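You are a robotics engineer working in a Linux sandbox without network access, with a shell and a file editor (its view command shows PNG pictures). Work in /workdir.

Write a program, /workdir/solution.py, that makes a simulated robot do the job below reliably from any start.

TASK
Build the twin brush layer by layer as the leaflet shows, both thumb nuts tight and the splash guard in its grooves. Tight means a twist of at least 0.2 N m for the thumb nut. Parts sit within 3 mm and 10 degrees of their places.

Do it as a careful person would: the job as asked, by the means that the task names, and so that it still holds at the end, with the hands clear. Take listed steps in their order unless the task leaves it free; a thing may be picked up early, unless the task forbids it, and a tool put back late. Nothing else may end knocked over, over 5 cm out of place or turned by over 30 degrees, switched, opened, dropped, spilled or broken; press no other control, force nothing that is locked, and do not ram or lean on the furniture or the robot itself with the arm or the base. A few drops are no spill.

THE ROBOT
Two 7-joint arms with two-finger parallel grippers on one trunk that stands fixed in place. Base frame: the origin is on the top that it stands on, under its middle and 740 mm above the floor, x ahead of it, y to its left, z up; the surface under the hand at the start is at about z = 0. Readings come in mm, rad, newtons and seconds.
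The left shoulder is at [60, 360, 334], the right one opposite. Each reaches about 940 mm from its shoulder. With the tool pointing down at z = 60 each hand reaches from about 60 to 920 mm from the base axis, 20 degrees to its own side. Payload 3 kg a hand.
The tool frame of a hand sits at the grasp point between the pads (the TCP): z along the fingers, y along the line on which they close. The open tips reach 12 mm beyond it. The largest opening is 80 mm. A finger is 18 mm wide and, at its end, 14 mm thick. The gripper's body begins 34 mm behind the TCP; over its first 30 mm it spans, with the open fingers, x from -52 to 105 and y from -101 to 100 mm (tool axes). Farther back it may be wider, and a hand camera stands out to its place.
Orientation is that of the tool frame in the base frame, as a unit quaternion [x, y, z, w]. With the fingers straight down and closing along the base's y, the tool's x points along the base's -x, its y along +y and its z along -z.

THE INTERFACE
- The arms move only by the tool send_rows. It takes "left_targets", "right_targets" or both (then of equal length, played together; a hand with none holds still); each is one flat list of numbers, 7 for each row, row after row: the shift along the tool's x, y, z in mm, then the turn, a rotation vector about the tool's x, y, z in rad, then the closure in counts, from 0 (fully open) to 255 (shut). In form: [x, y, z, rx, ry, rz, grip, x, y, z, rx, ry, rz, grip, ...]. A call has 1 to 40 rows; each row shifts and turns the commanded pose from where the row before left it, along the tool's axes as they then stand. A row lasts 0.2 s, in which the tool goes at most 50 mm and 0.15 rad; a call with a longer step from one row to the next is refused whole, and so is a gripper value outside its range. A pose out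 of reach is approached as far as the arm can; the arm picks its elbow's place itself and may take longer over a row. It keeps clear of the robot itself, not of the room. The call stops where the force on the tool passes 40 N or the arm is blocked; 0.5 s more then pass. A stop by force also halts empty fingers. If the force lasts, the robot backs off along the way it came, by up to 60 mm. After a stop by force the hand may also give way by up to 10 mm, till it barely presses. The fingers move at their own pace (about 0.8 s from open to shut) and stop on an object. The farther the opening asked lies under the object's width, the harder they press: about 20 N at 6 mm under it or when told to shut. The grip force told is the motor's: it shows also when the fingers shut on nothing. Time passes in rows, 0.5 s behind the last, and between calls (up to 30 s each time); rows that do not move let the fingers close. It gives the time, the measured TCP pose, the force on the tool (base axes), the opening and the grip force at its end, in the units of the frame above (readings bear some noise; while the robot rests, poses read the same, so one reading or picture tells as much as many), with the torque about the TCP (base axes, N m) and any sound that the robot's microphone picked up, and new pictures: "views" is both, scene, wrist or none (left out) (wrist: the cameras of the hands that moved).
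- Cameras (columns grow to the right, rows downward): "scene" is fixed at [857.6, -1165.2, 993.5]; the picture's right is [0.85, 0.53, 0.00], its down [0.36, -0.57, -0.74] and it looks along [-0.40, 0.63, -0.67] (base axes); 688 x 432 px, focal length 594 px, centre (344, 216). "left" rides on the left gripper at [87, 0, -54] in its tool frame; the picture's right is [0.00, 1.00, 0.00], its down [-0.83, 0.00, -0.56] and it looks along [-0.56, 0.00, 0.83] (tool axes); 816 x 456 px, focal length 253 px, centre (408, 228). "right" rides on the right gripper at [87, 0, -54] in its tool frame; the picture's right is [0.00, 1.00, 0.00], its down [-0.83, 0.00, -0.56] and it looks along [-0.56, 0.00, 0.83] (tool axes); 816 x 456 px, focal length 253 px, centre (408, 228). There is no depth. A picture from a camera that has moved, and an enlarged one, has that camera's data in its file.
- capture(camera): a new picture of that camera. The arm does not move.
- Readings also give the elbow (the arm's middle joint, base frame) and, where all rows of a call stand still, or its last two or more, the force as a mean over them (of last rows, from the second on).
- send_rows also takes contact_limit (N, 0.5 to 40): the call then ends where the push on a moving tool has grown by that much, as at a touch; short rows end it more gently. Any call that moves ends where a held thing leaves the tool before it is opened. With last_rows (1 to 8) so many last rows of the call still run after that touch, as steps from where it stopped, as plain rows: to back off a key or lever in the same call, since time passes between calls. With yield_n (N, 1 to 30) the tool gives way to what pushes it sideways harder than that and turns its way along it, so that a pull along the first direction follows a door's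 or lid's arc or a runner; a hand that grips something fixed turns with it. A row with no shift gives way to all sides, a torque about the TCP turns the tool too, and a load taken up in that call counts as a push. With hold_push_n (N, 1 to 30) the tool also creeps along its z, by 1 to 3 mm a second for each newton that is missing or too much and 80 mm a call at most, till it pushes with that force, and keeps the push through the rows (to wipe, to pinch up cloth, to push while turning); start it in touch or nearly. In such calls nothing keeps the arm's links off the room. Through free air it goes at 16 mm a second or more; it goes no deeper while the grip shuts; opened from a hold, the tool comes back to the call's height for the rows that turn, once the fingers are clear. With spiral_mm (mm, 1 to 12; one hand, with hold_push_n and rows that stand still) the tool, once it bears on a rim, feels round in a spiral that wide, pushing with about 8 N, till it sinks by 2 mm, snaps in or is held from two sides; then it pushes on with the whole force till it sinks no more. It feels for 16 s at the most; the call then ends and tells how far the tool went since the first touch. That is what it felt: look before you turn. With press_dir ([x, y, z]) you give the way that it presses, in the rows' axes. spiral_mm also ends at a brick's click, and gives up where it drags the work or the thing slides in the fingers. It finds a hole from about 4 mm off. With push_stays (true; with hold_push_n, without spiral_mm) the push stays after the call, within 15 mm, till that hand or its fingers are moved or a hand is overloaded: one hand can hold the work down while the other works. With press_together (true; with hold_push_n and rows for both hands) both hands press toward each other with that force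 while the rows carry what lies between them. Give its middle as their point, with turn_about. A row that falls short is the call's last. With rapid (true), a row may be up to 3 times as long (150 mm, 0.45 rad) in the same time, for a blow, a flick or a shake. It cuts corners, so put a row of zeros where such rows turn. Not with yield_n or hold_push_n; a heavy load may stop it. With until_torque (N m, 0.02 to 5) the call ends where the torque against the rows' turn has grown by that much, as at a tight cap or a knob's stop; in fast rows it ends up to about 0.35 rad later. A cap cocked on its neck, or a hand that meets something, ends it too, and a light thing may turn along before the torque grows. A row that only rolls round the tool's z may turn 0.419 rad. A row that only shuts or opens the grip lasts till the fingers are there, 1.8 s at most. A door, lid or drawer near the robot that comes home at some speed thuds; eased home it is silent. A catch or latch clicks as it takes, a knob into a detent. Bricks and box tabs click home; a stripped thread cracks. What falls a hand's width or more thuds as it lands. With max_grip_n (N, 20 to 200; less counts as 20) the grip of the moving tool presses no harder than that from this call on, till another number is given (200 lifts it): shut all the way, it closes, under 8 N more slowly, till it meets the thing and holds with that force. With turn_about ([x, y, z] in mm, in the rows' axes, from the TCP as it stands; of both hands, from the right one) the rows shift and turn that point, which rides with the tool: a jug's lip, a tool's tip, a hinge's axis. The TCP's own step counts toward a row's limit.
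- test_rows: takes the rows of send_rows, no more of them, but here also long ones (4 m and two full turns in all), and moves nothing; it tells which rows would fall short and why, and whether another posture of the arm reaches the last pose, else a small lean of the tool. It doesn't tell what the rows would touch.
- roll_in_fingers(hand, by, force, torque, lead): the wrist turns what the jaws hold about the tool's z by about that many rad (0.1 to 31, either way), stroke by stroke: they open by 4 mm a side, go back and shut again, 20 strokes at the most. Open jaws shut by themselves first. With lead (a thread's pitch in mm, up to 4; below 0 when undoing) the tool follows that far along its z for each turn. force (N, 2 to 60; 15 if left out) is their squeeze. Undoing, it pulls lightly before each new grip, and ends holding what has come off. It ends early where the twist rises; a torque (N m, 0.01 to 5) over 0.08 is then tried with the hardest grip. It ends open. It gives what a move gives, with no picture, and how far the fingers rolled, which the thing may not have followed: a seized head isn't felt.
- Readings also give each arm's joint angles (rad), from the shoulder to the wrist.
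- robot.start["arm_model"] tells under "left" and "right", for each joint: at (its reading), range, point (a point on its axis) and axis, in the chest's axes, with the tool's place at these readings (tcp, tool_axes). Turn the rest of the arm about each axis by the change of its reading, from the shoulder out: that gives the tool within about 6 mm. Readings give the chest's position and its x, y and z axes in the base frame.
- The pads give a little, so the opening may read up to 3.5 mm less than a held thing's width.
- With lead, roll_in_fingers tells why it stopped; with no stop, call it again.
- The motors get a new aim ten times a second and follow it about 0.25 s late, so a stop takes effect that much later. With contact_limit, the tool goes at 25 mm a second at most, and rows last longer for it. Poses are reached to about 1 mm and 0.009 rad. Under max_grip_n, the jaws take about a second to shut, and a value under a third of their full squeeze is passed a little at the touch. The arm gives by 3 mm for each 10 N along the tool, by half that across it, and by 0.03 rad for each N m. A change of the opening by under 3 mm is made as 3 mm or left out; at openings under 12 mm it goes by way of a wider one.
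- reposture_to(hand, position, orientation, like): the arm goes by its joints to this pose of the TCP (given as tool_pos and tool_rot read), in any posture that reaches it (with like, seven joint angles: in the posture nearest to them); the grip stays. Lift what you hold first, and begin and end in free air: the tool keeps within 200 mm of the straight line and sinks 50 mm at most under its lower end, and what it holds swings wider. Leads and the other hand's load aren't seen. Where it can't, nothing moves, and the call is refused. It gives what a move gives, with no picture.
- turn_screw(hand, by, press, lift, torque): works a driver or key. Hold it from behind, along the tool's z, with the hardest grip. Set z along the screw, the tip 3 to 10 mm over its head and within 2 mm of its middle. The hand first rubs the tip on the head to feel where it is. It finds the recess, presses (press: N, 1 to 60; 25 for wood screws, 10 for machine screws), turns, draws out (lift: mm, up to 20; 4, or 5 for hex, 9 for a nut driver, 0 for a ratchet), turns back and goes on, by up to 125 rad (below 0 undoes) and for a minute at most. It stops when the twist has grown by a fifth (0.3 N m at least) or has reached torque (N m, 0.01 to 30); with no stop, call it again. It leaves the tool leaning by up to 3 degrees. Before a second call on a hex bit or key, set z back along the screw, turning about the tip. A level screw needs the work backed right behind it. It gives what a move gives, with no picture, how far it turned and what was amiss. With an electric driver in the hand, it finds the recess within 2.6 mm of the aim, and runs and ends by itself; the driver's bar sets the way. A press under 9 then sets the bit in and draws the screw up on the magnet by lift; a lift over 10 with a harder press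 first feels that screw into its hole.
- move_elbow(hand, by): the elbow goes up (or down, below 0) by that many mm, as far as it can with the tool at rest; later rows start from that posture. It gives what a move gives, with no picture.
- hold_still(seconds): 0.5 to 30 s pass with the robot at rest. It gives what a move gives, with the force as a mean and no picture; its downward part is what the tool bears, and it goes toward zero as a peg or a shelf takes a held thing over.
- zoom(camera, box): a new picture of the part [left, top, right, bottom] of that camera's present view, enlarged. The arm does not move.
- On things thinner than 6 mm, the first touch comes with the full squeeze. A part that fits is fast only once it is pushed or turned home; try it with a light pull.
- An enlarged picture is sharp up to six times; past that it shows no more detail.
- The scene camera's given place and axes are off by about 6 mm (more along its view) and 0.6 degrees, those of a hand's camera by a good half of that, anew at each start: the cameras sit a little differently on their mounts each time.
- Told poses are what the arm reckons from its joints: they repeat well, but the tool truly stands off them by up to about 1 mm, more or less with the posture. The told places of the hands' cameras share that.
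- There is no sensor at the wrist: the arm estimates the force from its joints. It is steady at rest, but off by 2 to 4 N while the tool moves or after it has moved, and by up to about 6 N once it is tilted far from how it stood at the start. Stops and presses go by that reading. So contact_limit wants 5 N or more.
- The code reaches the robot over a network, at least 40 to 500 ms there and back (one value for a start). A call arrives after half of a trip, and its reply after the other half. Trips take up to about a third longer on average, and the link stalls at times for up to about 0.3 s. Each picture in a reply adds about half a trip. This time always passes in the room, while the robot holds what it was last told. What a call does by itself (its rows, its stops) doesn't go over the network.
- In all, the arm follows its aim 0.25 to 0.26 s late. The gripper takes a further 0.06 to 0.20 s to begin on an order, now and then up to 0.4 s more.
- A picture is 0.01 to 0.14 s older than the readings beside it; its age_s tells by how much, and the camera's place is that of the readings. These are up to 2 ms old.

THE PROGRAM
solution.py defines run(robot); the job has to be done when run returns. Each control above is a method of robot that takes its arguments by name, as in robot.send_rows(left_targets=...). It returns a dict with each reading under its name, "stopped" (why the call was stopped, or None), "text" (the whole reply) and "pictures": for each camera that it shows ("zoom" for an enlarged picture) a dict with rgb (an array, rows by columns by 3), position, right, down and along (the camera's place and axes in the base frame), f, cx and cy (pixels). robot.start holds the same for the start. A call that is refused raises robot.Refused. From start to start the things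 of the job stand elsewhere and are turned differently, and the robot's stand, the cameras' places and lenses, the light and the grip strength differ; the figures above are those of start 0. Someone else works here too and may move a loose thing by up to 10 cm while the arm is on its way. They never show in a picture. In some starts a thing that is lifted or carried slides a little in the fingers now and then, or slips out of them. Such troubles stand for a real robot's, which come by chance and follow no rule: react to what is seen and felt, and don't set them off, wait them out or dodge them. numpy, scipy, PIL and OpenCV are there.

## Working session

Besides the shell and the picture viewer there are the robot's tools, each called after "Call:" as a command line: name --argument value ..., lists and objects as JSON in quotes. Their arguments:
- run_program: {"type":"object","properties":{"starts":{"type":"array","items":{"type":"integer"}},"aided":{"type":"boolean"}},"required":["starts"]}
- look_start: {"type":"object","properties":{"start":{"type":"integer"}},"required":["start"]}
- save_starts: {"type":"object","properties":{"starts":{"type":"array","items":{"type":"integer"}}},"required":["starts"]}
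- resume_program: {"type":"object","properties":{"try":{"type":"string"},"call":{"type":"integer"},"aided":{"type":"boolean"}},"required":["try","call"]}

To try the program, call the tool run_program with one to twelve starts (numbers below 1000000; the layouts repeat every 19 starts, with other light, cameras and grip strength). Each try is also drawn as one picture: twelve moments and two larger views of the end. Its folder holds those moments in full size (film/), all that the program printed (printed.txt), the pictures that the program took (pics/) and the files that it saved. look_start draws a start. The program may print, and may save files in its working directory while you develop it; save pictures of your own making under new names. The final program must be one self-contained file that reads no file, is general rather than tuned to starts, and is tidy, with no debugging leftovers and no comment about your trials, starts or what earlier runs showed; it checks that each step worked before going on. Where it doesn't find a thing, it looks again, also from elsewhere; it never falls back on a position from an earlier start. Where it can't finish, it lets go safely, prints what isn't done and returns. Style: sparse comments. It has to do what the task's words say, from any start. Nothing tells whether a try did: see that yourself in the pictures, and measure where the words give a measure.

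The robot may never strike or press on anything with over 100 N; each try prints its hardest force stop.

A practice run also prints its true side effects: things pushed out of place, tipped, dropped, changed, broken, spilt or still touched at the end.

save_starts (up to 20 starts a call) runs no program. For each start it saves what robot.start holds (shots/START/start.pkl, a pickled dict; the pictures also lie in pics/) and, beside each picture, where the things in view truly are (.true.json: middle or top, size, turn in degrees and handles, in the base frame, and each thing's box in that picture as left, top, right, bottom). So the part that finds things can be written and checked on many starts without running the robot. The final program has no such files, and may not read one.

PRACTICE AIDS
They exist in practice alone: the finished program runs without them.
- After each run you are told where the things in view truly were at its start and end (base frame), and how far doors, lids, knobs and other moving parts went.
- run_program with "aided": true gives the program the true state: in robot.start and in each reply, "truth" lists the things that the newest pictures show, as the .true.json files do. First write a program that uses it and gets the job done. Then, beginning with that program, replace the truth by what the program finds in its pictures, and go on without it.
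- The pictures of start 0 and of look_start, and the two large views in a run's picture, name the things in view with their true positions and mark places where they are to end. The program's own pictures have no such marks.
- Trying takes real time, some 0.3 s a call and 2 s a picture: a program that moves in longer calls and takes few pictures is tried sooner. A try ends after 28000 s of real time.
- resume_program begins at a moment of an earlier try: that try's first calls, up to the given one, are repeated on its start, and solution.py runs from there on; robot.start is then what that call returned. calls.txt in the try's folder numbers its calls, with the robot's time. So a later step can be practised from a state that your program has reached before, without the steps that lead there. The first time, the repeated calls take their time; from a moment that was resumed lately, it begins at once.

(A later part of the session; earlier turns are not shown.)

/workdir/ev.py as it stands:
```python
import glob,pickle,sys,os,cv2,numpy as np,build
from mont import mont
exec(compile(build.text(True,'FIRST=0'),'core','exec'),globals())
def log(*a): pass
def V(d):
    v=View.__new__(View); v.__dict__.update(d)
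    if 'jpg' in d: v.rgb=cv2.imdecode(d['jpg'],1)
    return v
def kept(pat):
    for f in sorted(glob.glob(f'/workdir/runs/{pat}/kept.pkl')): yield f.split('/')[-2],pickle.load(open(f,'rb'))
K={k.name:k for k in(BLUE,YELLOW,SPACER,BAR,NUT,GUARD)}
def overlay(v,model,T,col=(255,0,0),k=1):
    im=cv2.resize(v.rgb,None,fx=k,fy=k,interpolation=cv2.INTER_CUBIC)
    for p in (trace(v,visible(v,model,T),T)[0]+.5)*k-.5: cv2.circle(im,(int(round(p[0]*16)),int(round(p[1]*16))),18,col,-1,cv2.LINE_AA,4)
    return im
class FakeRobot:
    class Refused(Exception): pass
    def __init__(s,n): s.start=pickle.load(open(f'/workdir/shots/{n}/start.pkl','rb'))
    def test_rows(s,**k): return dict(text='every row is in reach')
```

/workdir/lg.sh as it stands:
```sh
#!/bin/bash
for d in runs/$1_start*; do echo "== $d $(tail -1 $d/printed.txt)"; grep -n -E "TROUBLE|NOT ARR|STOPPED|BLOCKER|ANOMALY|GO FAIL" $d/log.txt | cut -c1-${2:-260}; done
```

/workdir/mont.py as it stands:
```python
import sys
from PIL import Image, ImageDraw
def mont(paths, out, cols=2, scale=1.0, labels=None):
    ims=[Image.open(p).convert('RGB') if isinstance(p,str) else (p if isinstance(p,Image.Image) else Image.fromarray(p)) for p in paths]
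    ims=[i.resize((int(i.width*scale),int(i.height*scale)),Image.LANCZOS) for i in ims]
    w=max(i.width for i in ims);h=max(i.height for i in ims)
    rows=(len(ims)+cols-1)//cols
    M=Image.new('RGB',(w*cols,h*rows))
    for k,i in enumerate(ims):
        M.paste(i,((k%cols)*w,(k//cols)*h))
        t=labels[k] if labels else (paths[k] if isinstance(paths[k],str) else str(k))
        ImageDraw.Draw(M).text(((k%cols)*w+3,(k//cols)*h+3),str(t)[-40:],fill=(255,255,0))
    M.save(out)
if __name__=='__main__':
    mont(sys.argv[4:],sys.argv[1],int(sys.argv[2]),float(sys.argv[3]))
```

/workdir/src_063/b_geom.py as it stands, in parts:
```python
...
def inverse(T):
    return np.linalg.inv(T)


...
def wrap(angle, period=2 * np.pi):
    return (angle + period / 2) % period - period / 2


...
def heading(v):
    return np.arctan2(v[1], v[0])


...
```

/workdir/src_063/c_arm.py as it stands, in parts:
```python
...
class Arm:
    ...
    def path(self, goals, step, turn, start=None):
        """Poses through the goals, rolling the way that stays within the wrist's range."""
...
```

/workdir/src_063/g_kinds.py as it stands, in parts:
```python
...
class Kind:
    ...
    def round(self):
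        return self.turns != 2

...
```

Call:
run_program --starts '[76,77,78,79,80,81,82,83,84,85,86,87]'

```text
start 76: the program ran to its end; ended at 902 s after 689 calls; force stops 0; side effects: none; picture: runs/063_start76/film.png
truly, at the start (base frame, mm): blue brush ring middle [320.0, -465.0, 7.0], turned 60.0 degrees; spacer middle [503.0, -344.0, 16.0], turned 14.0 degrees; yellow brush ring middle [225.0, -270.0, 14.0], turned -58.0 degrees; spacer middle [604.0, -315.0, 16.0], turned -39.0 degrees; blue brush ring middle [339.0, -134.0, 16.0], turned -23.0 degrees; spacer middle [460.0, -144.0, 16.0], turned 73.0 degrees; yellow brush ring middle [668.0, -359.0, 16.0], turned 3.0 degrees; spacer middle [111.0, 8.0, 16.0], turned 125.0 degrees; blue brush ring middle [121.0, -170.0, 13.0], turned -108.0 degrees; spacer middle [539.0, -203.0, 16.0], turned -42.0 degrees; yellow brush ring middle [507.0, -497.0, 16.0], turned 81.0 degrees; spacer middle [249.0, -170.0, 16.0], turned 66.0 degrees; blue brush ring middle [310.0, 83.0, 16.0], turned 111.0 degrees; spacer middle [635.0, -522.0, 16.0], turned -167.0 degrees; bridge bar middle [357.0, -322.0, 21.0], turned -45.0 degrees; splash guard middle [283.0, 35.0, 59.0], turned -45.0 degrees
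truly, at the end (base frame, mm): blue brush ring middle [410.0, -233.0, 60.0], turned 74.0 degrees; spacer middle [446.0, -270.0, 88.0], turned 15.0 degrees; yellow brush ring middle [446.0, -270.0, 102.0], turned -105.0 degrees; spacer middle [446.0, -270.0, 32.0], turned -45.0 degrees; blue brush ring middle [410.0, -233.0, 32.0], turned -46.0 degrees; yellow brush ring middle [446.0, -270.0, 46.0], turned 12.0 degrees; blue brush ring middle [410.0, -233.0, 116.0], turned -167.0 degrees; spacer middle [446.0, -270.0, 60.0], turned -105.0 degrees; yellow brush ring middle [446.0, -270.0, 74.0], turned 135.0 degrees; spacer middle [446.0, -270.0, 116.0], turned -46.0 degrees; blue brush ring middle [410.0, -233.0, 88.0], turned 74.0 degrees; spacer middle [410.0, -233.0, 46.0], turned -106.0 degrees; bridge bar middle [428.0, -252.0, 127.0], turned -47.0 degrees; splash guard middle [464.0, -216.0, 75.0], turned -46.0 degrees; thumb nut middle [410.0, -233.0, 141.0], turned -153.0 degrees; thumb nut middle [446.0, -270.0, 141.0], turned -125.0 degrees
The twin brush is built.

start 77: the program ran to its end; ended at 936 s after 740 calls; force stops 0; side effects: none; picture: runs/063_start77/film.png
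truly, at the start (base frame, mm): blue brush ring middle [283.0, -425.0, 10.0], turned 37.0 degrees; spacer middle [691.0, -337.0, 14.0], turned -66.0 degrees; yellow brush ring middle [393.0, -464.0, 16.0], turned -134.0 degrees; spacer middle [265.0, -178.0, 16.0], turned 88.0 degrees; blue brush ring middle [449.0, -168.0, 16.0], turned 43.0 degrees; spacer middle [477.0, -368.0, 16.0], turned 39.0 degrees; yellow brush ring middle [592.0, -384.0, 16.0], turned -12.0 degrees; spacer middle [203.0, -43.0, 16.0], turned 28.0 degrees; blue brush ring middle [100.0, -232.0, 11.0], turned 105.0 degrees; spacer middle [497.0, -244.0, 16.0], turned -119.0 degrees; yellow brush ring middle [489.0, -489.0, 16.0], turned 46.0 degrees; spacer middle [168.0, -163.0, 16.0], turned -144.0 degrees; blue brush ring middle [281.0, 46.0, 16.0], turned -145.0 degrees; spacer middle [607.0, -645.0, 16.0], turned -168.0 degrees; bridge bar middle [322.0, -357.0, 21.0], turned -45.0 degrees; splash guard middle [247.0, 0.0, 59.0], turned -45.0 degrees
truly, at the end (base frame, mm): blue brush ring middle [374.0, -268.0, 88.0], turned -166.0 degrees; spacer middle [411.0, -305.0, 116.0], turned 14.0 degrees; yellow brush ring middle [411.0, -305.0, 74.0], turned -106.0 degrees; blue brush ring middle [374.0, -268.0, 32.0], turned 14.0 degrees; spacer middle [411.0, -305.0, 60.0], turned 74.0 degrees; yellow brush ring middle [411.0, -305.0, 46.0], turned 14.0 degrees; blue brush ring middle [375.0, -268.0, 116.0], turned 133.0 degrees; spacer middle [375.0, -268.0, 46.0], turned -105.0 degrees; yellow brush ring middle [411.0, -305.0, 102.0], turned 74.0 degrees; blue brush ring middle [374.0, -268.0, 60.0], turned 135.0 degrees; spacer middle [411.0, -305.0, 32.0], turned -105.0 degrees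; bridge bar middle [392.0, -287.0, 127.0], turned -46.0 degrees; splash guard middle [428.0, -251.0, 75.0], turned -46.0 degrees; thumb nut middle [411.0, -305.0, 141.0], turned -88.0 degrees; thumb nut middle [375.0, -268.0, 141.0], turned -139.0 degrees; twin brush base middle [399.0, -281.0, 77.0], turned -46.0 degrees
Trouble: the fingers did not close on the blue ring.
The twin brush is built.

start 78: the program ran to its end; ended at 854 s after 695 calls; force stops 0; side effects: none; picture: runs/063_start78/film.png
truly, at the start (base frame, mm): blue brush ring middle [190.0, -160.0, 16.0], turned -111.0 degrees; spacer middle [596.0, -405.0, 16.0], turned -45.0 degrees; yellow brush ring middle [477.0, -407.0, 16.0], turned -34.0 degrees; spacer middle [525.0, -181.0, 16.0], turned -103.0 degrees; blue brush ring middle [463.0, -115.0, 16.0], turned -118.0 degrees; spacer middle [612.0, -243.0, 16.0], turned -39.0 degrees; yellow brush ring middle [550.0, -349.0, 16.0], turned -162.0 degrees; spacer middle [315.0, 95.0, 16.0], turned -20.0 degrees; blue brush ring middle [221.0, -353.0, 7.0], turned -112.0 degrees; spacer middle [633.0, -322.0, 16.0], turned 23.0 degrees; yellow brush ring middle [425.0, -468.0, 15.0], turned -140.0 degrees; spacer middle [40.0, -208.0, 7.0], turned -115.0 degrees; blue brush ring middle [257.0, -95.0, 16.0], turned -166.0 degrees; spacer middle [660.0, -604.0, 16.0], turned -58.0 degrees; bridge bar middle [357.0, -322.0, 21.0], turned -45.0 degrees; splash guard middle [283.0, 35.0, 59.0], turned -45.0 degrees
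truly, at the end (base frame, mm): blue brush ring middle [410.0, -232.0, 88.0], turned -106.0 degrees; spacer middle [410.0, -232.0, 46.0], turned 14.0 degrees; yellow brush ring middle [446.0, -270.0, 74.0], turned 14.0 degrees; spacer middle [410.0, -232.0, 102.0], turned -107.0 degrees; blue brush ring middle [410.0, -232.0, 32.0], turned -166.0 degrees; spacer middle [410.0, -232.0, 74.0], turned -46.0 degrees; yellow brush ring middle [446.0, -269.0, 46.0], turned -166.0 degrees; spacer middle [446.0, -270.0, 88.0], turned -106.0 degrees; blue brush ring middle [410.0, -233.0, 116.0], turned -106.0 degrees; spacer middle [446.0, -269.0, 32.0], turned 14.0 degrees; yellow brush ring middle [446.0, -269.0, 102.0], turned -106.0 degrees; spacer middle [446.0, -270.0, 116.0], turned -106.0 degrees; blue brush ring middle [410.0, -232.0, 60.0], turned -166.0 degrees; spacer middle [446.0, -270.0, 60.0], turned -46.0 degrees; bridge bar middle [428.0, -251.0, 127.0], turned -46.0 degrees; splash guard middle [464.0, -216.0, 75.0], turned -46.0 degrees
The twin brush is built.

start 79: the program ran to its end; ended at 1040 s after 758 calls; force stops 0; side effects: none; picture: runs/063_start79/film.png
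truly, at the start (base frame, mm): blue brush ring middle [120.0, -184.0, 10.0], turned 75.0 degrees; spacer middle [711.0, -320.0, 16.0], turned -34.0 degrees; yellow brush ring middle [374.0, -444.0, 10.0], turned -98.0 degrees; spacer middle [495.0, -151.0, 16.0], turned 171.0 degrees; blue brush ring middle [411.0, -60.0, 16.0], turned 121.0 degrees; spacer middle [622.0, -402.0, 16.0], turned -168.0 degrees; yellow brush ring middle [600.0, -290.0, 16.0], turned -169.0 degrees; spacer middle [319.0, 78.0, 16.0], turned 163.0 degrees; blue brush ring middle [212.0, -285.0, 10.0], turned 110.0 degrees; spacer middle [663.0, -357.0, 16.0], turned -174.0 degrees; yellow brush ring middle [536.0, -579.0, 15.0], turned -78.0 degrees; spacer middle [102.0, -55.0, 16.0], turned 54.0 degrees; blue brush ring middle [226.0, 21.0, 16.0], turned -138.0 degrees; spacer middle [664.0, -606.0, 16.0], turned 100.0 degrees; bridge bar middle [357.0, -322.0, 21.0], turned -45.0 degrees; splash guard middle [283.0, 35.0, 59.0], turned -45.0 degrees
truly, at the end (base frame, mm): blue brush ring middle [410.0, -233.0, 88.0], turned 14.0 degrees; spacer middle [446.0, -270.0, 60.0], turned 13.0 degrees; yellow brush ring middle [446.0, -269.0, 102.0], turned -46.0 degrees; spacer middle [410.0, -232.0, 74.0], turned -166.0 degrees; blue brush ring middle [410.0, -232.0, 32.0], turned 77.0 degrees; spacer middle [409.0, -233.0, 46.0], turned -166.0 degrees; yellow brush ring middle [446.0, -270.0, 46.0], turned -161.0 degrees; spacer middle [446.0, -270.0, 116.0], turned 74.0 degrees; blue brush ring middle [410.0, -232.0, 116.0], turned 74.0 degrees; spacer middle [446.0, -270.0, 32.0], turned -170.0 degrees; yellow brush ring middle [446.0, -269.0, 74.0], turned -46.0 degrees;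 blue brush ring middle [410.0, -233.0, 60.0], turned 133.0 degrees; spacer middle [410.0, -233.0, 102.0], turned 135.0 degrees; bridge bar middle [427.0, -251.0, 127.0], turned -47.0 degrees; splash guard middle [463.0, -216.0, 75.0], turned -46.0 degrees; thumb nut middle [446.0, -270.0, 141.0], turned -60.0 degrees
The twin brush is built.

start 80: the program ran to its end; ended at 927 s after 673 calls; force stops 0; side effects: none; picture: runs/063_start80/film.png
truly, at the start (base frame, mm): blue brush ring middle [203.0, -193.0, 16.0], turned 90.0 degrees; spacer middle [626.0, -404.0, 16.0], turned 176.0 degrees; yellow brush ring middle [441.0, -570.0, 7.0], turned 141.0 degrees; spacer middle [438.0, -59.0, 16.0], turned 157.0 degrees; blue brush ring middle [339.0, -134.0, 16.0], turned -23.0 degrees; spacer middle [590.0, -226.0, 16.0], turned 152.0 degrees; yellow brush ring middle [544.0, -340.0, 16.0], turned -12.0 degrees; spacer middle [244.0, -23.0, 16.0], turned -72.0 degrees; blue brush ring middle [270.0, -341.0, 10.0], turned 111.0 degrees; spacer middle [667.0, -346.0, 16.0], turned -167.0 degrees; yellow brush ring middle [544.0, -474.0, 16.0], turned 10.0 degrees; spacer middle [78.0, -126.0, 13.0], turned -173.0 degrees; blue brush ring middle [327.0, 95.0, 15.0], turned 128.0 degrees; spacer middle [624.0, -514.0, 16.0], turned -106.0 degrees; bridge bar middle [357.0, -322.0, 21.0], turned -45.0 degrees; splash guard middle [283.0, 35.0, 59.0], turned -45.0 degrees
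truly, at the end (base frame, mm): blue brush ring middle [410.0, -233.0, 88.0], turned 134.0 degrees; spacer middle [410.0, -233.0, 46.0], turned -167.0 degrees; yellow brush ring middle [446.0, -270.0, 74.0], turned -166.0 degrees; blue brush ring middle [410.0, -233.0, 32.0], turned -47.0 degrees; spacer middle [409.0, -232.0, 74.0], turned -166.0 degrees; yellow brush ring middle [446.0, -269.0, 102.0], turned 14.0 degrees; spacer middle [410.0, -233.0, 102.0], turned -106.0 degrees; blue brush ring middle [410.0, -233.0, 116.0], turned 73.0 degrees; spacer middle [446.0, -269.0, 60.0], turned -166.0 degrees; yellow brush ring middle [446.0, -270.0, 46.0], turned 8.0 degrees; spacer middle [446.0, -270.0, 116.0], turned 134.0 degrees; blue brush ring middle [409.0, -232.0, 60.0], turned 74.0 degrees; spacer middle [446.0, -270.0, 32.0], turned -45.0 degrees; bridge bar middle [428.0, -251.0, 127.0], turned -47.0 degrees; splash guard middle [464.0, -216.0, 75.0], turned -46.0 degrees; thumb nut middle [446.0, -270.0, 141.0], turned 163.0 degrees
The twin brush is built.

start 81: the program ran to its end; ended at 950 s after 682 calls; force stops 0; side effects: none; picture: runs/063_start81/film.png
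truly, at the start (base frame, mm): blue brush ring middle [450.0, -405.0, 16.0], turned -42.0 degrees; spacer middle [596.0, -405.0, 16.0], turned -45.0 degrees; yellow brush ring middle [438.0, -546.0, 7.0], turned -110.0 degrees; spacer middle [462.0, -134.0, 16.0], turned -19.0 degrees; blue brush ring middle [390.0, -74.0, 16.0], turned 148.0 degrees; spacer middle [513.0, -164.0, 16.0], turned -42.0 degrees; yellow brush ring middle [520.0, -356.0, 16.0], turned 18.0 degrees; spacer middle [322.0, 53.0, 16.0], turned 9.0 degrees; blue brush ring middle [248.0, -257.0, 16.0], turned 66.0 degrees; spacer middle [609.0, -289.0, 16.0], turned 123.0 degrees; yellow brush ring middle [477.0, -640.0, 7.0], turned 150.0 degrees; spacer middle [126.0, -40.0, 16.0], turned -113.0 degrees; blue brush ring middle [260.0, -109.0, 16.0], turned -22.0 degrees; spacer middle [694.0, -568.0, 16.0], turned -41.0 degrees; bridge bar middle [357.0, -322.0, 21.0], turned -45.0 degrees; splash guard middle [283.0, 35.0, 59.0], turned -45.0 degrees
truly, at the end (base frame, mm): blue brush ring middle [410.0, -233.0, 60.0], turned -46.0 degrees; spacer middle [410.0, -233.0, 46.0], turned 14.0 degrees; yellow brush ring middle [447.0, -270.0, 46.0], turned -46.0 degrees; spacer middle [446.0, -270.0, 88.0], turned -46.0 degrees; blue brush ring middle [409.0, -233.0, 32.0], turned 135.0 degrees; spacer middle [410.0, -232.0, 102.0], turned -46.0 degrees; yellow brush ring middle [446.0, -270.0, 74.0], turned 14.0 degrees; spacer middle [446.0, -270.0, 116.0], turned -105.0 degrees; blue brush ring middle [410.0, -233.0, 116.0], turned 134.0 degrees; spacer middle [446.0, -270.0, 60.0], turned 134.0 degrees; yellow brush ring middle [446.0, -270.0, 102.0], turned -106.0 degrees; blue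 brush ring middle [410.0, -232.0, 88.0], turned -46.0 degrees; spacer middle [447.0, -270.0, 32.0], turned 14.0 degrees; bridge bar middle [427.0, -251.0, 127.0], turned -47.0 degrees; splash guard middle [464.0, -216.0, 75.0], turned -45.0 degrees; thumb nut middle [446.0, -270.0, 141.0], turned 78.0 degrees
The twin brush is built.

start 82: the program ran to its end; ended at 943 s after 730 calls; force stops 0; side effects: none; picture: runs/063_start82/film.png
truly, at the start (base frame, mm): blue brush ring middle [301.0, -369.0, 10.0], turned -74.0 degrees; spacer middle [617.0, -405.0, 16.0], turned 179.0 degrees; yellow brush ring middle [427.0, -390.0, 16.0], turned -50.0 degrees; spacer middle [546.0, -170.0, 16.0], turned 39.0 degrees; blue brush ring middle [339.0, -134.0, 16.0], turned -23.0 degrees; spacer middle [624.0, -240.0, 16.0], turned -134.0 degrees; yellow brush ring middle [544.0, -340.0, 16.0], turned -12.0 degrees; spacer middle [303.0, -40.0, 16.0], turned 19.0 degrees; blue brush ring middle [205.0, -134.0, 16.0], turned -1.0 degrees; spacer middle [653.0, -355.0, 16.0], turned -46.0 degrees; yellow brush ring middle [512.0, -564.0, 13.0], turned 99.0 degrees; spacer middle [92.0, -148.0, 12.0], turned 129.0 degrees; blue brush ring middle [144.0, 36.0, 16.0], turned 8.0 degrees; spacer middle [632.0, -583.0, 16.0], turned -20.0 degrees; bridge bar middle [357.0, -322.0, 21.0], turned -45.0 degrees; splash guard middle [283.0, 35.0, 59.0], turned -45.0 degrees
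truly, at the end (base frame, mm): blue brush ring middle [409.0, -232.0, 32.0], turned -105.0 degrees; spacer middle [446.0, -269.0, 60.0], turned -165.0 degrees; yellow brush ring middle [446.0, -269.0, 74.0], turned -45.0 degrees; spacer middle [446.0, -269.0, 88.0], turned 15.0 degrees; blue brush ring middle [410.0, -233.0, 60.0], turned -46.0 degrees; spacer middle [410.0, -232.0, 74.0], turned -166.0 degrees; yellow brush ring middle [446.0, -269.0, 46.0], turned -45.0 degrees; spacer middle [446.0, -269.0, 116.0], turned 15.0 degrees; blue brush ring middle [409.0, -232.0, 116.0], turned 14.0 degrees; spacer middle [410.0, -232.0, 46.0], turned -45.0 degrees; yellow brush ring middle [446.0, -269.0, 102.0], turned -165.0 degrees; blue brush ring middle [409.0, -232.0, 88.0], turned -46.0 degrees; spacer middle [446.0, -269.0, 32.0], turned 15.0 degrees; bridge bar middle [428.0, -252.0, 127.0], turned -46.0 degrees; splash guard middle [463.0, -216.0, 75.0], turned -45.0 degrees; thumb nut middle [446.0, -269.0, 141.0], turned -108.0 degrees
The twin brush is built.

start 83: the program ran to its end; ended at 906 s after 670 calls; force stops 0; side effects: none; picture: runs/063_start83/film.png
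truly, at the start (base frame, mm): blue brush ring middle [267.0, -367.0, 7.0], turned -111.0 degrees; spacer middle [596.0, -405.0, 16.0], turned -45.0 degrees; yellow brush ring middle [415.0, -439.0, 16.0], turned 157.0 degrees; spacer middle [544.0, -178.0, 16.0], turned 67.0 degrees; blue brush ring middle [339.0, -134.0, 16.0], turned -23.0 degrees; spacer middle [644.0, -267.0, 16.0], turned 151.0 degrees; yellow brush ring middle [544.0, -340.0, 16.0], turned -12.0 degrees; spacer middle [195.0, 64.0, 16.0], turned -49.0 degrees; blue brush ring middle [207.0, -290.0, 7.0], turned -33.0 degrees; spacer middle [643.0, -344.0, 16.0], turned -33.0 degrees; yellow brush ring middle [516.0, -600.0, 7.0], turned -40.0 degrees; spacer middle [112.0, -118.0, 16.0], turned -172.0 degrees; blue brush ring middle [270.0, -44.0, 16.0], turned -169.0 degrees; spacer middle [616.0, -584.0, 16.0], turned -154.0 degrees; bridge bar middle [357.0, -322.0, 21.0], turned -45.0 degrees; splash guard middle [283.0, 35.0, 59.0], turned -45.0 degrees
truly, at the end (base frame, mm): blue brush ring middle [409.0, -233.0, 88.0], turned 18.0 degrees; spacer middle [409.0, -233.0, 46.0], turned -46.0 degrees; yellow brush ring middle [446.0, -270.0, 74.0], turned -165.0 degrees; spacer middle [446.0, -269.0, 32.0], turned 74.0 degrees; blue brush ring middle [409.0, -233.0, 32.0], turned -46.0 degrees; spacer middle [409.0, -233.0, 74.0], turned -166.0 degrees; yellow brush ring middle [446.0, -270.0, 102.0], turned 14.0 degrees; spacer middle [445.0, -270.0, 116.0], turned -46.0 degrees; blue brush ring middle [409.0, -233.0, 116.0], turned -46.0 degrees; spacer middle [446.0, -270.0, 88.0], turned -41.0 degrees; yellow brush ring middle [445.0, -270.0, 46.0], turned 15.0 degrees;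 spacer middle [409.0, -233.0, 102.0], turned -107.0 degrees; blue brush ring middle [409.0, -233.0, 60.0], turned -165.0 degrees; spacer middle [446.0, -270.0, 60.0], turned -105.0 degrees; bridge bar middle [428.0, -252.0, 127.0], turned -47.0 degrees; splash guard middle [463.0, -216.0, 75.0], turned -45.0 degrees
The twin brush is built.

start 84: the program ran to its end; ended at 930 s after 727 calls; force stops 0; side effects: none; picture: runs/063_start84/film.png
truly, at the start (base frame, mm): blue brush ring middle [368.0, -436.0, 10.0], turned 110.0 degrees; spacer middle [652.0, -334.0, 16.0], turned 127.0 degrees; yellow brush ring middle [294.0, -368.0, 10.0], turned -50.0 degrees; spacer middle [544.0, -176.0, 16.0], turned -114.0 degrees; blue brush ring middle [324.0, -154.0, 16.0], turned 178.0 degrees; spacer middle [605.0, -286.0, 16.0], turned 30.0 degrees; yellow brush ring middle [544.0, -340.0, 16.0], turned -12.0 degrees; spacer middle [385.0, -20.0, 16.0], turned -89.0 degrees; blue brush ring middle [164.0, -195.0, 16.0], turned 105.0 degrees; spacer middle [483.0, -114.0, 16.0], turned 27.0 degrees; yellow brush ring middle [267.0, -267.0, 16.0], turned -85.0 degrees; spacer middle [105.0, -88.0, 16.0], turned 137.0 degrees; blue brush ring middle [272.0, -67.0, 16.0], turned 21.0 degrees; spacer middle [596.0, -567.0, 16.0], turned -107.0 degrees; bridge bar middle [357.0, -322.0, 21.0], turned -45.0 degrees; splash guard middle [283.0, 35.0, 59.0], turned -45.0 degrees
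truly, at the end (base frame, mm): blue brush ring middle [410.0, -233.0, 88.0], turned -166.0 degrees; spacer middle [410.0, -232.0, 46.0], turned 134.0 degrees; yellow brush ring middle [446.0, -269.0, 46.0], turned -46.0 degrees; spacer middle [446.0, -269.0, 88.0], turned -106.0 degrees; blue brush ring middle [410.0, -233.0, 32.0], turned 134.0 degrees; spacer middle [446.0, -270.0, 32.0], turned 74.0 degrees; yellow brush ring middle [446.0, -270.0, 74.0], turned 14.0 degrees; spacer middle [410.0, -232.0, 102.0], turned -106.0 degrees; blue brush ring middle [410.0, -233.0, 116.0], turned 13.0 degrees; spacer middle [410.0, -232.0, 74.0], turned 14.0 degrees; yellow brush ring middle [446.0, -270.0, 102.0], turned -166.0 degrees; spacer middle [446.0, -270.0, 116.0], turned 74.0 degrees; blue brush ring middle [410.0, -232.0, 60.0], turned -46.0 degrees; spacer middle [446.0, -269.0, 60.0], turned -46.0 degrees; bridge bar middle [428.0, -252.0, 127.0], turned -47.0 degrees; splash guard middle [464.0, -216.0, 75.0], turned -46.0 degrees
Trouble: the bridge bar left the fingers.
The twin brush is built.

start 85: the program ran to its end; ended at 874 s after 711 calls; force stops 0; side effects: none; picture: runs/063_start85/film.png
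truly, at the start (base frame, mm): blue brush ring middle [248.0, -294.0, 14.0], turned -82.0 degrees; spacer middle [628.0, -402.0, 16.0], turned 132.0 degrees; yellow brush ring middle [307.0, -488.0, 7.0], turned 132.0 degrees; spacer middle [503.0, -156.0, 16.0], turned -40.0 degrees; blue brush ring middle [339.0, -134.0, 16.0], turned -23.0 degrees; spacer middle [599.0, -306.0, 16.0], turned 20.0 degrees; yellow brush ring middle [521.0, -353.0, 16.0], turned -150.0 degrees; spacer middle [323.0, 57.0, 16.0], turned 80.0 degrees; blue brush ring middle [149.0, -172.0, 16.0], turned -158.0 degrees; spacer middle [676.0, -342.0, 16.0], turned 162.0 degrees; yellow brush ring middle [395.0, -602.0, 7.0], turned 22.0 degrees; spacer middle [231.0, -137.0, 16.0], turned 42.0 degrees; blue brush ring middle [247.0, -14.0, 16.0], turned 62.0 degrees; spacer middle [549.0, -440.0, 16.0], turned -22.0 degrees; bridge bar middle [357.0, -322.0, 21.0], turned -45.0 degrees; splash guard middle [283.0, 35.0, 59.0], turned -45.0 degrees
truly, at the end (base frame, mm): blue brush ring middle [409.0, -232.0, 116.0], turned -107.0 degrees; spacer middle [409.0, -233.0, 46.0], turned -166.0 degrees; yellow brush ring middle [445.0, -270.0, 102.0], turned -166.0 degrees; spacer middle [446.0, -270.0, 88.0], turned -106.0 degrees; blue brush ring middle [410.0, -232.0, 32.0], turned -45.0 degrees; spacer middle [446.0, -269.0, 32.0], turned 14.0 degrees; yellow brush ring middle [446.0, -270.0, 74.0], turned -106.0 degrees; spacer middle [446.0, -270.0, 116.0], turned -46.0 degrees; blue brush ring middle [409.0, -232.0, 88.0], turned -106.0 degrees; spacer middle [446.0, -270.0, 60.0], turned 135.0 degrees; yellow brush ring middle [446.0, -270.0, 46.0], turned 75.0 degrees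; spacer middle [410.0, -233.0, 102.0], turned -47.0 degrees; blue brush ring middle [409.0, -233.0, 60.0], turned 14.0 degrees; spacer middle [410.0, -233.0, 74.0], turned 14.0 degrees; bridge bar middle [427.0, -251.0, 127.0], turned -47.0 degrees; splash guard middle [464.0, -216.0, 75.0], turned -46.0 degrees
The twin brush is built.

start 86: the program ran to its end; ended at 1139 s after 767 calls; force stops 0; side effects: none; picture: runs/063_start86/film.png
truly, at the start (base frame, mm): blue brush ring middle [318.0, -474.0, 7.0], turned -71.0 degrees; spacer middle [670.0, -360.0, 16.0], turned 120.0 degrees; yellow brush ring middle [241.0, -364.0, 7.0], turned 124.0 degrees; spacer middle [451.0, -99.0, 16.0], turned 147.0 degrees; blue brush ring middle [327.0, -150.0, 16.0], turned 76.0 degrees; spacer middle [527.0, -183.0, 16.0], turned -75.0 degrees; yellow brush ring middle [567.0, -293.0, 16.0], turned -64.0 degrees; spacer middle [298.0, 85.0, 16.0], turned -114.0 degrees; blue brush ring middle [173.0, -137.0, 16.0], turned -120.0 degrees; spacer middle [595.0, -217.0, 16.0], turned 49.0 degrees; yellow brush ring middle [497.0, -443.0, 16.0], turned -178.0 degrees; spacer middle [45.0, -160.0, 7.0], turned 44.0 degrees; blue brush ring middle [272.0, -67.0, 16.0], turned 21.0 degrees; spacer middle [653.0, -583.0, 16.0], turned 59.0 degrees; bridge bar middle [357.0, -322.0, 21.0], turned -45.0 degrees; splash guard middle [283.0, 35.0, 59.0], turned -45.0 degrees
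truly, at the end (base frame, mm): blue brush ring middle [409.0, -233.0, 88.0], turned -47.0 degrees; spacer middle [446.0, -270.0, 32.0], turned 132.0 degrees; yellow brush ring middle [446.0, -270.0, 102.0], turned 74.0 degrees; spacer middle [446.0, -270.0, 60.0], turned 134.0 degrees; blue brush ring middle [409.0, -233.0, 32.0], turned 74.0 degrees; spacer middle [446.0, -270.0, 88.0], turned -106.0 degrees; yellow brush ring middle [446.0, -270.0, 74.0], turned -37.0 degrees; spacer middle [409.0, -233.0, 102.0], turned -167.0 degrees; blue brush ring middle [409.0, -233.0, 116.0], turned -107.0 degrees; spacer middle [410.0, -232.0, 74.0], turned 13.0 degrees; yellow brush ring middle [446.0, -270.0, 46.0], turned -168.0 degrees; spacer middle [445.0, -270.0, 116.0], turned 14.0 degrees; blue brush ring middle [409.0, -232.0, 60.0], turned -46.0 degrees; spacer middle [409.0, -233.0, 46.0], turned 74.0 degrees; bridge bar middle [428.0, -252.0, 127.0], turned -47.0 degrees; splash guard middle [463.0, -216.0, 75.0], turned -46.0 degrees
Trouble: the fingers did not get round the yellow ring.
Trouble: the spacer cannot be fitted as it is held.
The twin brush is built.

start 87: the program ran to its end; ended at 877 s after 687 calls; force stops 0; side effects: none; picture: runs/063_start87/film.png
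truly, at the start (base frame, mm): blue brush ring middle [250.0, -304.0, 13.0], turned -34.0 degrees; spacer middle [633.0, -403.0, 16.0], turned 142.0 degrees; yellow brush ring middle [431.0, -463.0, 16.0], turned -111.0 degrees; spacer middle [332.0, -103.0, 16.0], turned 49.0 degrees; blue brush ring middle [498.0, -156.0, 16.0], turned 110.0 degrees; spacer middle [574.0, -245.0, 16.0], turned 171.0 degrees; yellow brush ring middle [533.0, -335.0, 16.0], turned 0.0 degrees; spacer middle [368.0, -43.0, 16.0], turned 6.0 degrees; blue brush ring middle [146.0, -192.0, 14.0], turned 154.0 degrees; spacer middle [698.0, -329.0, 16.0], turned 22.0 degrees; yellow brush ring middle [521.0, -563.0, 15.0], turned 26.0 degrees; spacer middle [110.0, -45.0, 16.0], turned 138.0 degrees; blue brush ring middle [277.0, -59.0, 16.0], turned -155.0 degrees; spacer middle [621.0, -557.0, 16.0], turned 172.0 degrees; bridge bar middle [357.0, -322.0, 21.0], turned -45.0 degrees; splash guard middle [283.0, 35.0, 59.0], turned -45.0 degrees
truly, at the end (base frame, mm): blue brush ring middle [410.0, -232.0, 88.0], turned -44.0 degrees; spacer middle [410.0, -233.0, 46.0], turned 135.0 degrees; yellow brush ring middle [446.0, -269.0, 46.0], turned -106.0 degrees; blue brush ring middle [410.0, -233.0, 60.0], turned 135.0 degrees; spacer middle [446.0, -270.0, 88.0], turned 134.0 degrees; yellow brush ring middle [446.0, -269.0, 74.0], turned 14.0 degrees; spacer middle [409.0, -232.0, 102.0], turned -44.0 degrees; blue brush ring middle [410.0, -232.0, 116.0], turned 76.0 degrees; spacer middle [446.0, -270.0, 60.0], turned 74.0 degrees; yellow brush ring middle [446.0, -269.0, 101.0], turned 75.0 degrees; spacer middle [446.0, -270.0, 115.0], turned 135.0 degrees; blue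 brush ring middle [410.0, -233.0, 32.0], turned -165.0 degrees; spacer middle [446.0, -269.0, 32.0], turned -166.0 degrees; bridge bar middle [428.0, -251.0, 127.0], turned -45.0 degrees; splash guard middle [463.0, -216.0, 75.0], turned -46.0 degrees; thumb nut middle [446.0, -270.0, 140.0], turned 131.0 degrees
The twin brush is built.
```

```bash
cd /workdir && ./lg.sh 063 220; cat v/sim_all_063.txt | cut -c1-200; grep -c "tight " runs/063_start*/log.txt | tr '\n' ' '
```

```text
== runs/063_start76 The twin brush is built.
== runs/063_start77 The twin brush is built.
7:BLOCKER blue ring [283.3 -426.3 9.8]
11:TROUBLE Trouble('the fingers did not close on the blue ring') 61.90
== runs/063_start78 The twin brush is built.
== runs/063_start79 The twin brush is built.
== runs/063_start80 The twin brush is built.
== runs/063_start81 The twin brush is built.
== runs/063_start82 The twin brush is built.
7:BLOCKER blue ring [301.0 -370.7 9.8]
== runs/063_start83 The twin brush is built.
== runs/063_start84 The twin brush is built.
7:BLOCKER yellow ring [293.1 -368.3 9.6]
207:ANOMALY call 422 send_rows t 530.40 [667.7, -453.2, 208.4] [0.559, 0.461, -0.773, 1.929, 0.401, 0.916, 0.642] heard: thud / stopped in row 4 (right hand): the held thing left the tool; the commanded pose is now the m
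208:NOT ARRIVED [[667.0, -453.0, 209.0], [427.0, -251.0, 172.0]] [667.7 -453.2 208.4] [0.6 0.5 -0.8 1.9 0.4 0.9 0.6] heard: thud / stopped in row 4 (right hand): the held thing left the tool; the commanded pose is now th
209:TROUBLE Trouble('the bridge bar left the fingers') 530.40
== runs/063_start85 The twin brush is built.
== runs/063_start86 The twin brush is built.
163:STOPPED [0.1 0.1 -27.7] [1.1 2.2 -1.3] [-1.2 0.1 1.1 3.0 -0.4 0.5 0.2] right hand out of reach, approached as far as the arm can: row 3 (row 3: the arm would meet the robot's body; short by 5.0 mm and 0.0 rad)
164:TROUBLE Trouble('the fingers did not get round the yellow ring') 519.70
204:TROUBLE Trouble('the spacer cannot be fitted as it is held') 667.80
== runs/063_start87 The twin brush is built.
0 MAKE bri; (222,-272)l49 t33 r3.4; (118,-171)l45 t29 r4.2
1 MAKE bri; BLOC blu; (282,-426)l25 t21 r4.9; (694,-333)l-34 t9 r1.9; (100,-224)l50 t41 r2.4
2 MAKE bri; (190,-160)l24 t24 r5.0; (221,-353)l32 t32 r3.5; (40,-208)l32 t32 r3.5
3 MAKE bri; (118,-185)l40 t29 r4.9; (210,-286)l45 t36 r3.4
4 MAKE bri; (203,-193)l24 t24 r5.0; (268,-342)l25 t16 r5.0; (75,-128)l55 t35 r2.1
5 MAKE bri; (248,-257)l25 t24 r4.2; (322,53)l-24 t23 r1.5
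6 MAKE bri; BLOC blu; (300,-370)l25 t19 r5.0; (89,-150)l45 t28 r4.4; (303,-40)l-24 t23 r1.9
7 MAKE bri; (267,-367)l24 t24 r5.0; (112,-118)l25 t25 r3.7; (208,-290)l33 t32 r3.5; (195,64)l25 t24 r2.0
8 MAKE bri; BLOC yel; (293,-369)l25 t19 r5.0; (267,-267)l25 t25 r3.0; (164,-195)l24 t24 r5.0; (105,-88)l24 t24 r3.4
9 MAKE bri; (149,-172)l25 t25 r5.0; (245,-296)l45 t29 r4.1; (323,57)l-24 t24 r1.5
10 MAKE bri; (298,85)l-24 t23 r3.2; (241,-364)l24 t24 r5.0; (45,-160)l33 t32 r3.3
11 MAKE bri; (248,-305)l45 t30 r3.6; (143,-194)l45 t29 r4.4
12 MAKE bri; (119,-207)l32 t32 r3.5; (246,-379)l25 t25 r5.0; (211,-262)l50 t33 r3.5; (285,93)l-24 t23 r2.7
13 MAKE bri; (264,-420)l25 t25 r5.0; (248,-206)l24 t24 r5.0; (90,-202)l32 t32 r3.5
14 MAKE bri; (287,-422)l25 t24 r5.0; (530,-215)l24 t24 r2.9; (214,-182)l24 t24 r5.0; (100,-121)l25 t25 r4.1
15 MAKE bri; (269,-364)l24 t24 r5.0
16 MAKE bri; (102,-165)l40 t29 r5.0; (213,-264)l50 t33 r3.4
17 MAKE bri; (76,-206)l33 t32 r3.5; (198,-248)l50 t31 r5.0
18 MAKE bri; (239,-357)l25 t25 r5.0; (195,-248)l50 t33 r4.6
runs/063_start76/log.txt:2 runs/063_start77/log.txt:2 runs/063_start78/log.txt:2 runs/063_start79/log.txt:2 runs/063_start80/log.txt:2 runs/063_start81/log.txt:2 runs/063_start82/log.txt:2 runs/063_start83/log.txt:2 runs/063_start84/log.txt:2 runs/063_start85/log.txt:2 runs/063_start86/log.txt:2 runs/063_start87/log.txt:2 
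```

```bash
cd /workdir && sed -n 92,225p runs/063_start86/log.txt | grep -v "   stage" | cut -c1-210; ls runs/063_start86
```

```text
grasp [595.2 -215.8 23.2] roll -33.88 tilt 0.00 rel 0.00 fold 477.54 room 5.00
gripped 33.60 [38.7]
in hand spacer 0.71 [0.1 -0.0 7.2] change [0.2 -0.0 0.0] [-0.8 -0.3 -0.5]
on base spacer 0.73 [-0.1 0.1 0.7]
base 3 0.81 [0.4 0.1] -45.18
STATE 7 STEP yellow ring [26.  0. 74.] call 224 t 339.20
examine yellow ring 0.81 [567.4 -291.1 17.9] 0.00
grasp [567.4 -291.1 24.9] roll -102.11 tilt 0.00 rel 0.00 fold 436.11 room 5.00
gripped 56.30 [38.7]
in hand yellow ring 0.68 [-1.2 0.0 8.5] change [-0.7 0.0 1.3] [-0.7 0.2 -0.6]
on base yellow ring 0.63 [-0.9 0.6 1.5]
base 3 0.74 [-0.2 0.1] -45.14
STATE 8 STEP blue ring [-26.   0.  88.] call 248 t 371.30
examine blue ring 0.82 [319.4 -472.6 7.8] 0.00
grasp [319.4 -472.6 16.8] roll -88.07 tilt 16.00 rel 16.00 fold 260.30 room 5.00
gripped 56.80 [39.0]
in hand blue ring 0.76 [-2.5 -0.0 9.5] change [-0.4 -0.0 0.7] [0.4 0.5 0.4]
on base blue ring 0.67 [-1.3 -0.1 1.4]
base 3 0.78 [-0.3 -0.7] -45.12
STATE 9 STEP spacer [26.  0. 88.] call 272 t 404.50
examine spacer 0.92 [526.8 -182.6 15.8] 0.00
grasp [526.8 -182.6 24.8] roll -12.60 tilt 16.00 rel 16.00 fold 471.42 room 3.99
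gripped 33.90 [38.5]
in hand spacer 0.79 [-2.3 0.0 8.7] change [-0.5 0.0 -0.8] [-0.2 -0.1 0.0]
on base spacer 0.74 [-0.1 0.5 0.3]
base 3 0.81 [-0.2 0.3] -45.11
STATE 10 STEP spacer [-26.   0. 102.] call 297 t 440.90
examine spacer 0.75 [298.1 85.6 16.7] 0.00
grasp [298.1 85.6 26.3] roll 120.43 tilt 24.00 rel -24.00 fold 513.13 room 3.32
gripped 33.60 [38.7]
in hand spacer 0.63 [3.5 0.0 9.0] change [-0.0 0.0 0.1] [5.1 0.9 14.1]
put down [541.2 -476.0 9.0] [0.5 0.7 0.5] [-2.1 2.0 1.2]
examine spacer 0.76 [541.8 -475.6 16.6] 0.00
grasp [541.8 -475.6 23.6] roll 105.52 tilt 0.00 rel -0.00 fold 420.32 room 5.00
gripped 33.90 [39.2]
in hand spacer 0.67 [-0.2 0.0 6.5] change [-0.5 0.0 -0.8] [-0.1 -0.4 0.5]
on base spacer 0.70 [0.3 -0.1 0.3]
base 3 0.70 [0.3 -0.0] -45.36
STATE 11 STEP yellow ring [ 26.   0. 102.] call 337 t 505.60
examine yellow ring 0.83 [241.0 -364.1 7.5] 0.00
grasp [241.0 -364.1 17.2] roll -39.79 tilt 25.00 rel 25.00 fold 209.75 room 5.00
STOPPED [0.1 0.1 -27.7] [1.1 2.2 -1.3] [-1.2 0.1 1.1 3.0 -0.4 0.5 0.2] right hand out of reach, approached as far as the arm can: row 3 (row 3: the arm would meet the robot's body; short by 5.0 mm and 0.0 rad)
TROUBLE Trouble('the fingers did not get round the yellow ring') 519.70
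base 3 0.81 [-0.2 0.2] -45.21
on base yellow ring 0.28 [-0.6 -1.0 -4.1]
survey [('blu', 172, -138, 16), ('yel', 242, -364, 7), ('bri', 631, -469, 20), ('thu', 159, 75, 9), ('thu', 736, -331, 18), ('spa', 48, -160, 7), ('spl', 283, 36, 59)]
examine yellow ring 0.82 [241.5 -363.9 7.3] 0.00
grasp [241.5 -363.9 17.3] roll -0.12 tilt 33.00 rel 33.00 fold 220.50 room 3.59
gripped 56.80 [39.0]
in hand yellow ring 0.82 [-4.3 0.0 7.9] change [0.3 0.0 -0.2] [0.1 -0.2 -0.7]
put down [515.6 -450.7 9.0] [-0.3 -0.1 0.3] [-1.1 3.7 1.8]
CALL 391 reposture_to {'hand': 'right', 'position': [427.8679986259403, -250.29684348720747, 400.0], 'like': [-0.489, -0.387, 0.033, 2.676, 0.016, 0.85, -0.7854000000000001], 'orientation': [-0.512007996865778,
REPOSTURE [-0.1 -0.6 0.3 2.4 0.2 1.3 -0.9]
examine yellow ring 0.88 [516.3 -450.9 16.2] 0.00
grasp [516.3 -450.9 23.2] roll -3.15 tilt 0.00 rel -0.00 fold 391.26 room 5.00
gripped 56.50 [39.3]
in hand yellow ring 0.71 [0.1 0.0 6.7] change [0.3 0.0 -0.4] [-0.1 -0.2 0.2]
on base yellow ring 0.70 [-0.3 -0.2 1.0]
base 3 0.77 [0.3 0.3] -45.20
STATE 12 STEP blue ring [-26.   0. 116.] call 417 t 620.40
examine blue ring 0.84 [173.7 -136.6 15.4] 0.00
grasp [173.8 -136.5 24.8] roll -48.56 tilt 16.00 rel 16.00 fold 239.04 room 5.00
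gripped 57.10 [39.2]
in hand blue ring 0.86 [-3.0 -0.1 9.0] change [-1.1 -0.1 -0.5] [0.7 -0.5 0.3]
on base blue ring 0.71 [-0.4 -0.4 -0.1]
base 3 0.72 [0.3 -0.5] -44.99
STATE 13 STEP spacer [ 26.   0. 116.] call 441 t 652.30
examine spacer 0.73 [44.3 -160.3 7.1] 0.00
grasp [44.3 -160.3 16.8] roll -110.79 tilt 25.00 rel 25.00 fold 194.64 room 2.48
gripped 33.60 [39.0]
TROUBLE Trouble('the spacer cannot be fitted as it is held') 667.80
in hand spacer 0.71 [-5.6 0.1 9.5] change [-0.9 0.1 0.5] [-0.0 -0.2 0.5]
put down [533.6 -467.8 9.0] [0.2 0.9 0.0] [-1.5 2.8 3.7]
base 3 0.73 [-0.4 -0.2] -45.09
on base spacer 0.28 [0.5 1.5 -4.9]
survey [('bri', 631, -469, 20), ('thu', 158, 76, 15), ('thu', 735, -332, 18), ('spa', 533, -464, 16), ('spl', 283, 36, 59)]
examine spacer 0.82 [533.9 -466.5 15.8] 0.00
grasp [533.9 -466.5 22.8] roll 36.86 tilt 0.00 rel 0.00 fold 411.08 room 5.00
gripped 33.90 [38.4]
in hand spacer 0.77 [-0.8 -0.0 5.9] change [0.1 -0.0 -0.9] [-0.1 -0.1 -0.5]
on base spacer 0.77 [-0.1 -0.4 -0.0]
base 3 0.82 [0.2 0.0] -45.11
STATE 14 STEP bridge bar [  0.    0.  127.5] call 503 t 746.50
examine bridge bar 0.79 [633.0 -468.5 13.1] 0.89
grasp [633.1 -468.6 23.3] roll 85.71 tilt 0.89 rel 0.00 fold 508.86 room 5.00
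gripped 25.20 [39.3]
calls.txt
film
film.png
kept.pkl
log.txt
pics
printed.txt
solution.py
states.pkl
```

```bash
cd /workdir && python3 - <<'E'
import cv2,numpy as np
ims=[]
for n in range(76,88):
    im=cv2.imread(f'runs/063_start{n}/film.png'); h,w=im.shape[:2]
    a=im[600:1000,0:640]; a=cv2.resize(a,(480,300),interpolation=cv2.INTER_AREA)
    cv2.putText(a,str(n),(5,22),0,0.8,(0,0,255),2); ims.append(a)
cv2.imwrite('v/ends63.png',np.vstack([np.hstack(ims[k:k+3]) for k in range(0,12,3)]))
E
```

```text
(no output)
```

View /workdir/v/ends63.png

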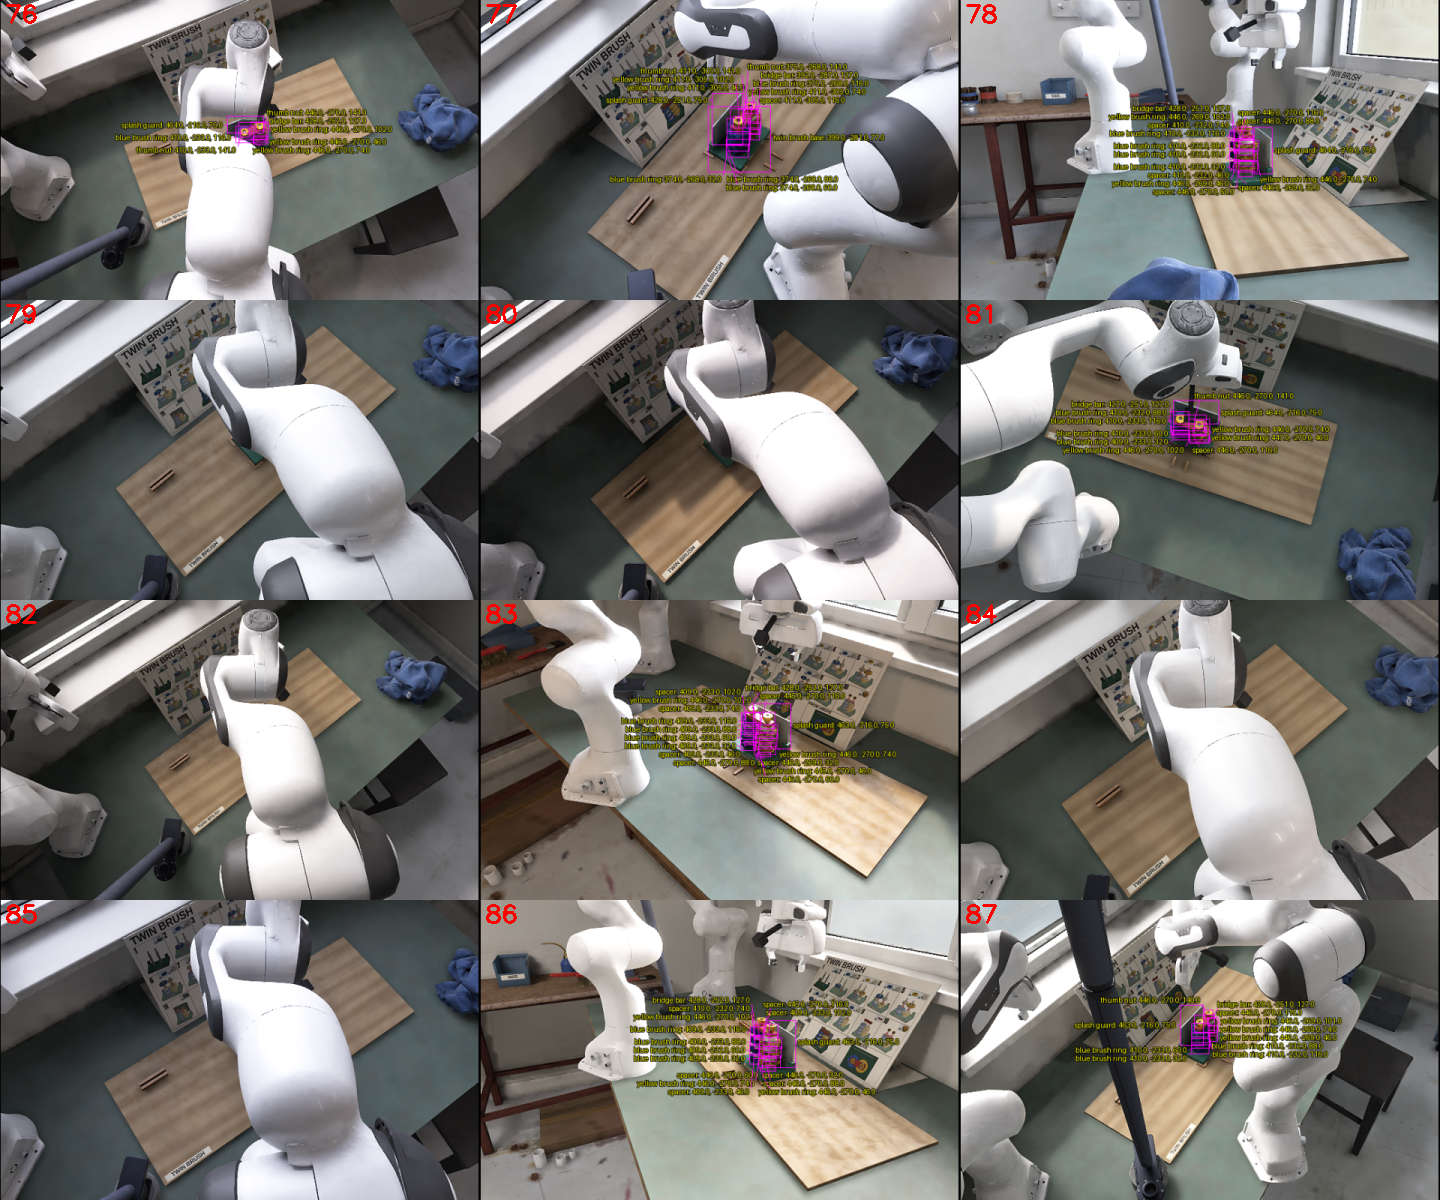

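```bash
cd /workdir && cat > x/yaws.py <<'E'
import sys; sys.path.insert(0,'/workdir')
from ev import *
rows=[]
for pat in ('035_*','052_*','063_*'):
    for run,ks in kept(pat):
        for k in ks:
            if k['tag']=='on_base' and k['quality']>0.5 and K[k['kind']].turns==6:
                d=inverse(k['seat'])@k['T']
                rows.append((np.degrees(wrap(heading(d[:3,0]),np.pi/3)),run,k['kind'],round(k['seat'][2,3]),round(k['quality'],2)))
a=np.array([r[0] for r in rows]); print(len(a),np.histogram(np.abs(a),[0,1,2,3,4,5,6,7,8,9,10,12,30])[0])
for r in sorted(rows,key=lambda r:-abs(r[0]))[:14]: print('%.1f'%r[0],*r[1:])
for z in sorted({r[3] for r in rows}): print(z, np.round(np.percentile([abs(r[0]) for r in rows if r[3]==z],[50,90,100]),1))
E
python3 x/yaws.py
```

```text
506 [438  47  10   4   2   1   1   1   1   0   1   0]
-10.1 035_start51 yellow ring 102 0.53
8.8 063_start86 yellow ring 74 0.63
-7.1 035_start42 yellow ring 74 0.63
-6.3 063_start80 yellow ring 46 0.58
5.6 035_start50 yellow ring 46 0.62
4.8 063_start83 spacer 88 0.69
4.4 063_start79 yellow ring 46 0.67
-3.9 063_start79 spacer 32 0.69
3.8 035_start38 spacer 60 0.66
3.4 063_start83 blue ring 88 0.68
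-3.1 035_start38 blue ring 32 0.6
2.7 063_start79 blue ring 32 0.69
-2.7 035_start38 blue ring 32 0.6
2.6 035_start42 yellow ring 102 0.62
32 [0.4 1.4 3.9]
46 [0.4 1.5 6.3]
60 [0.3 1.1 3.8]
74 [0.3 0.9 8.8]
88 [0.4 1.  4.8]
102 [ 0.4  1.5 10.1]
116 [0.3 0.8 1.6]
```

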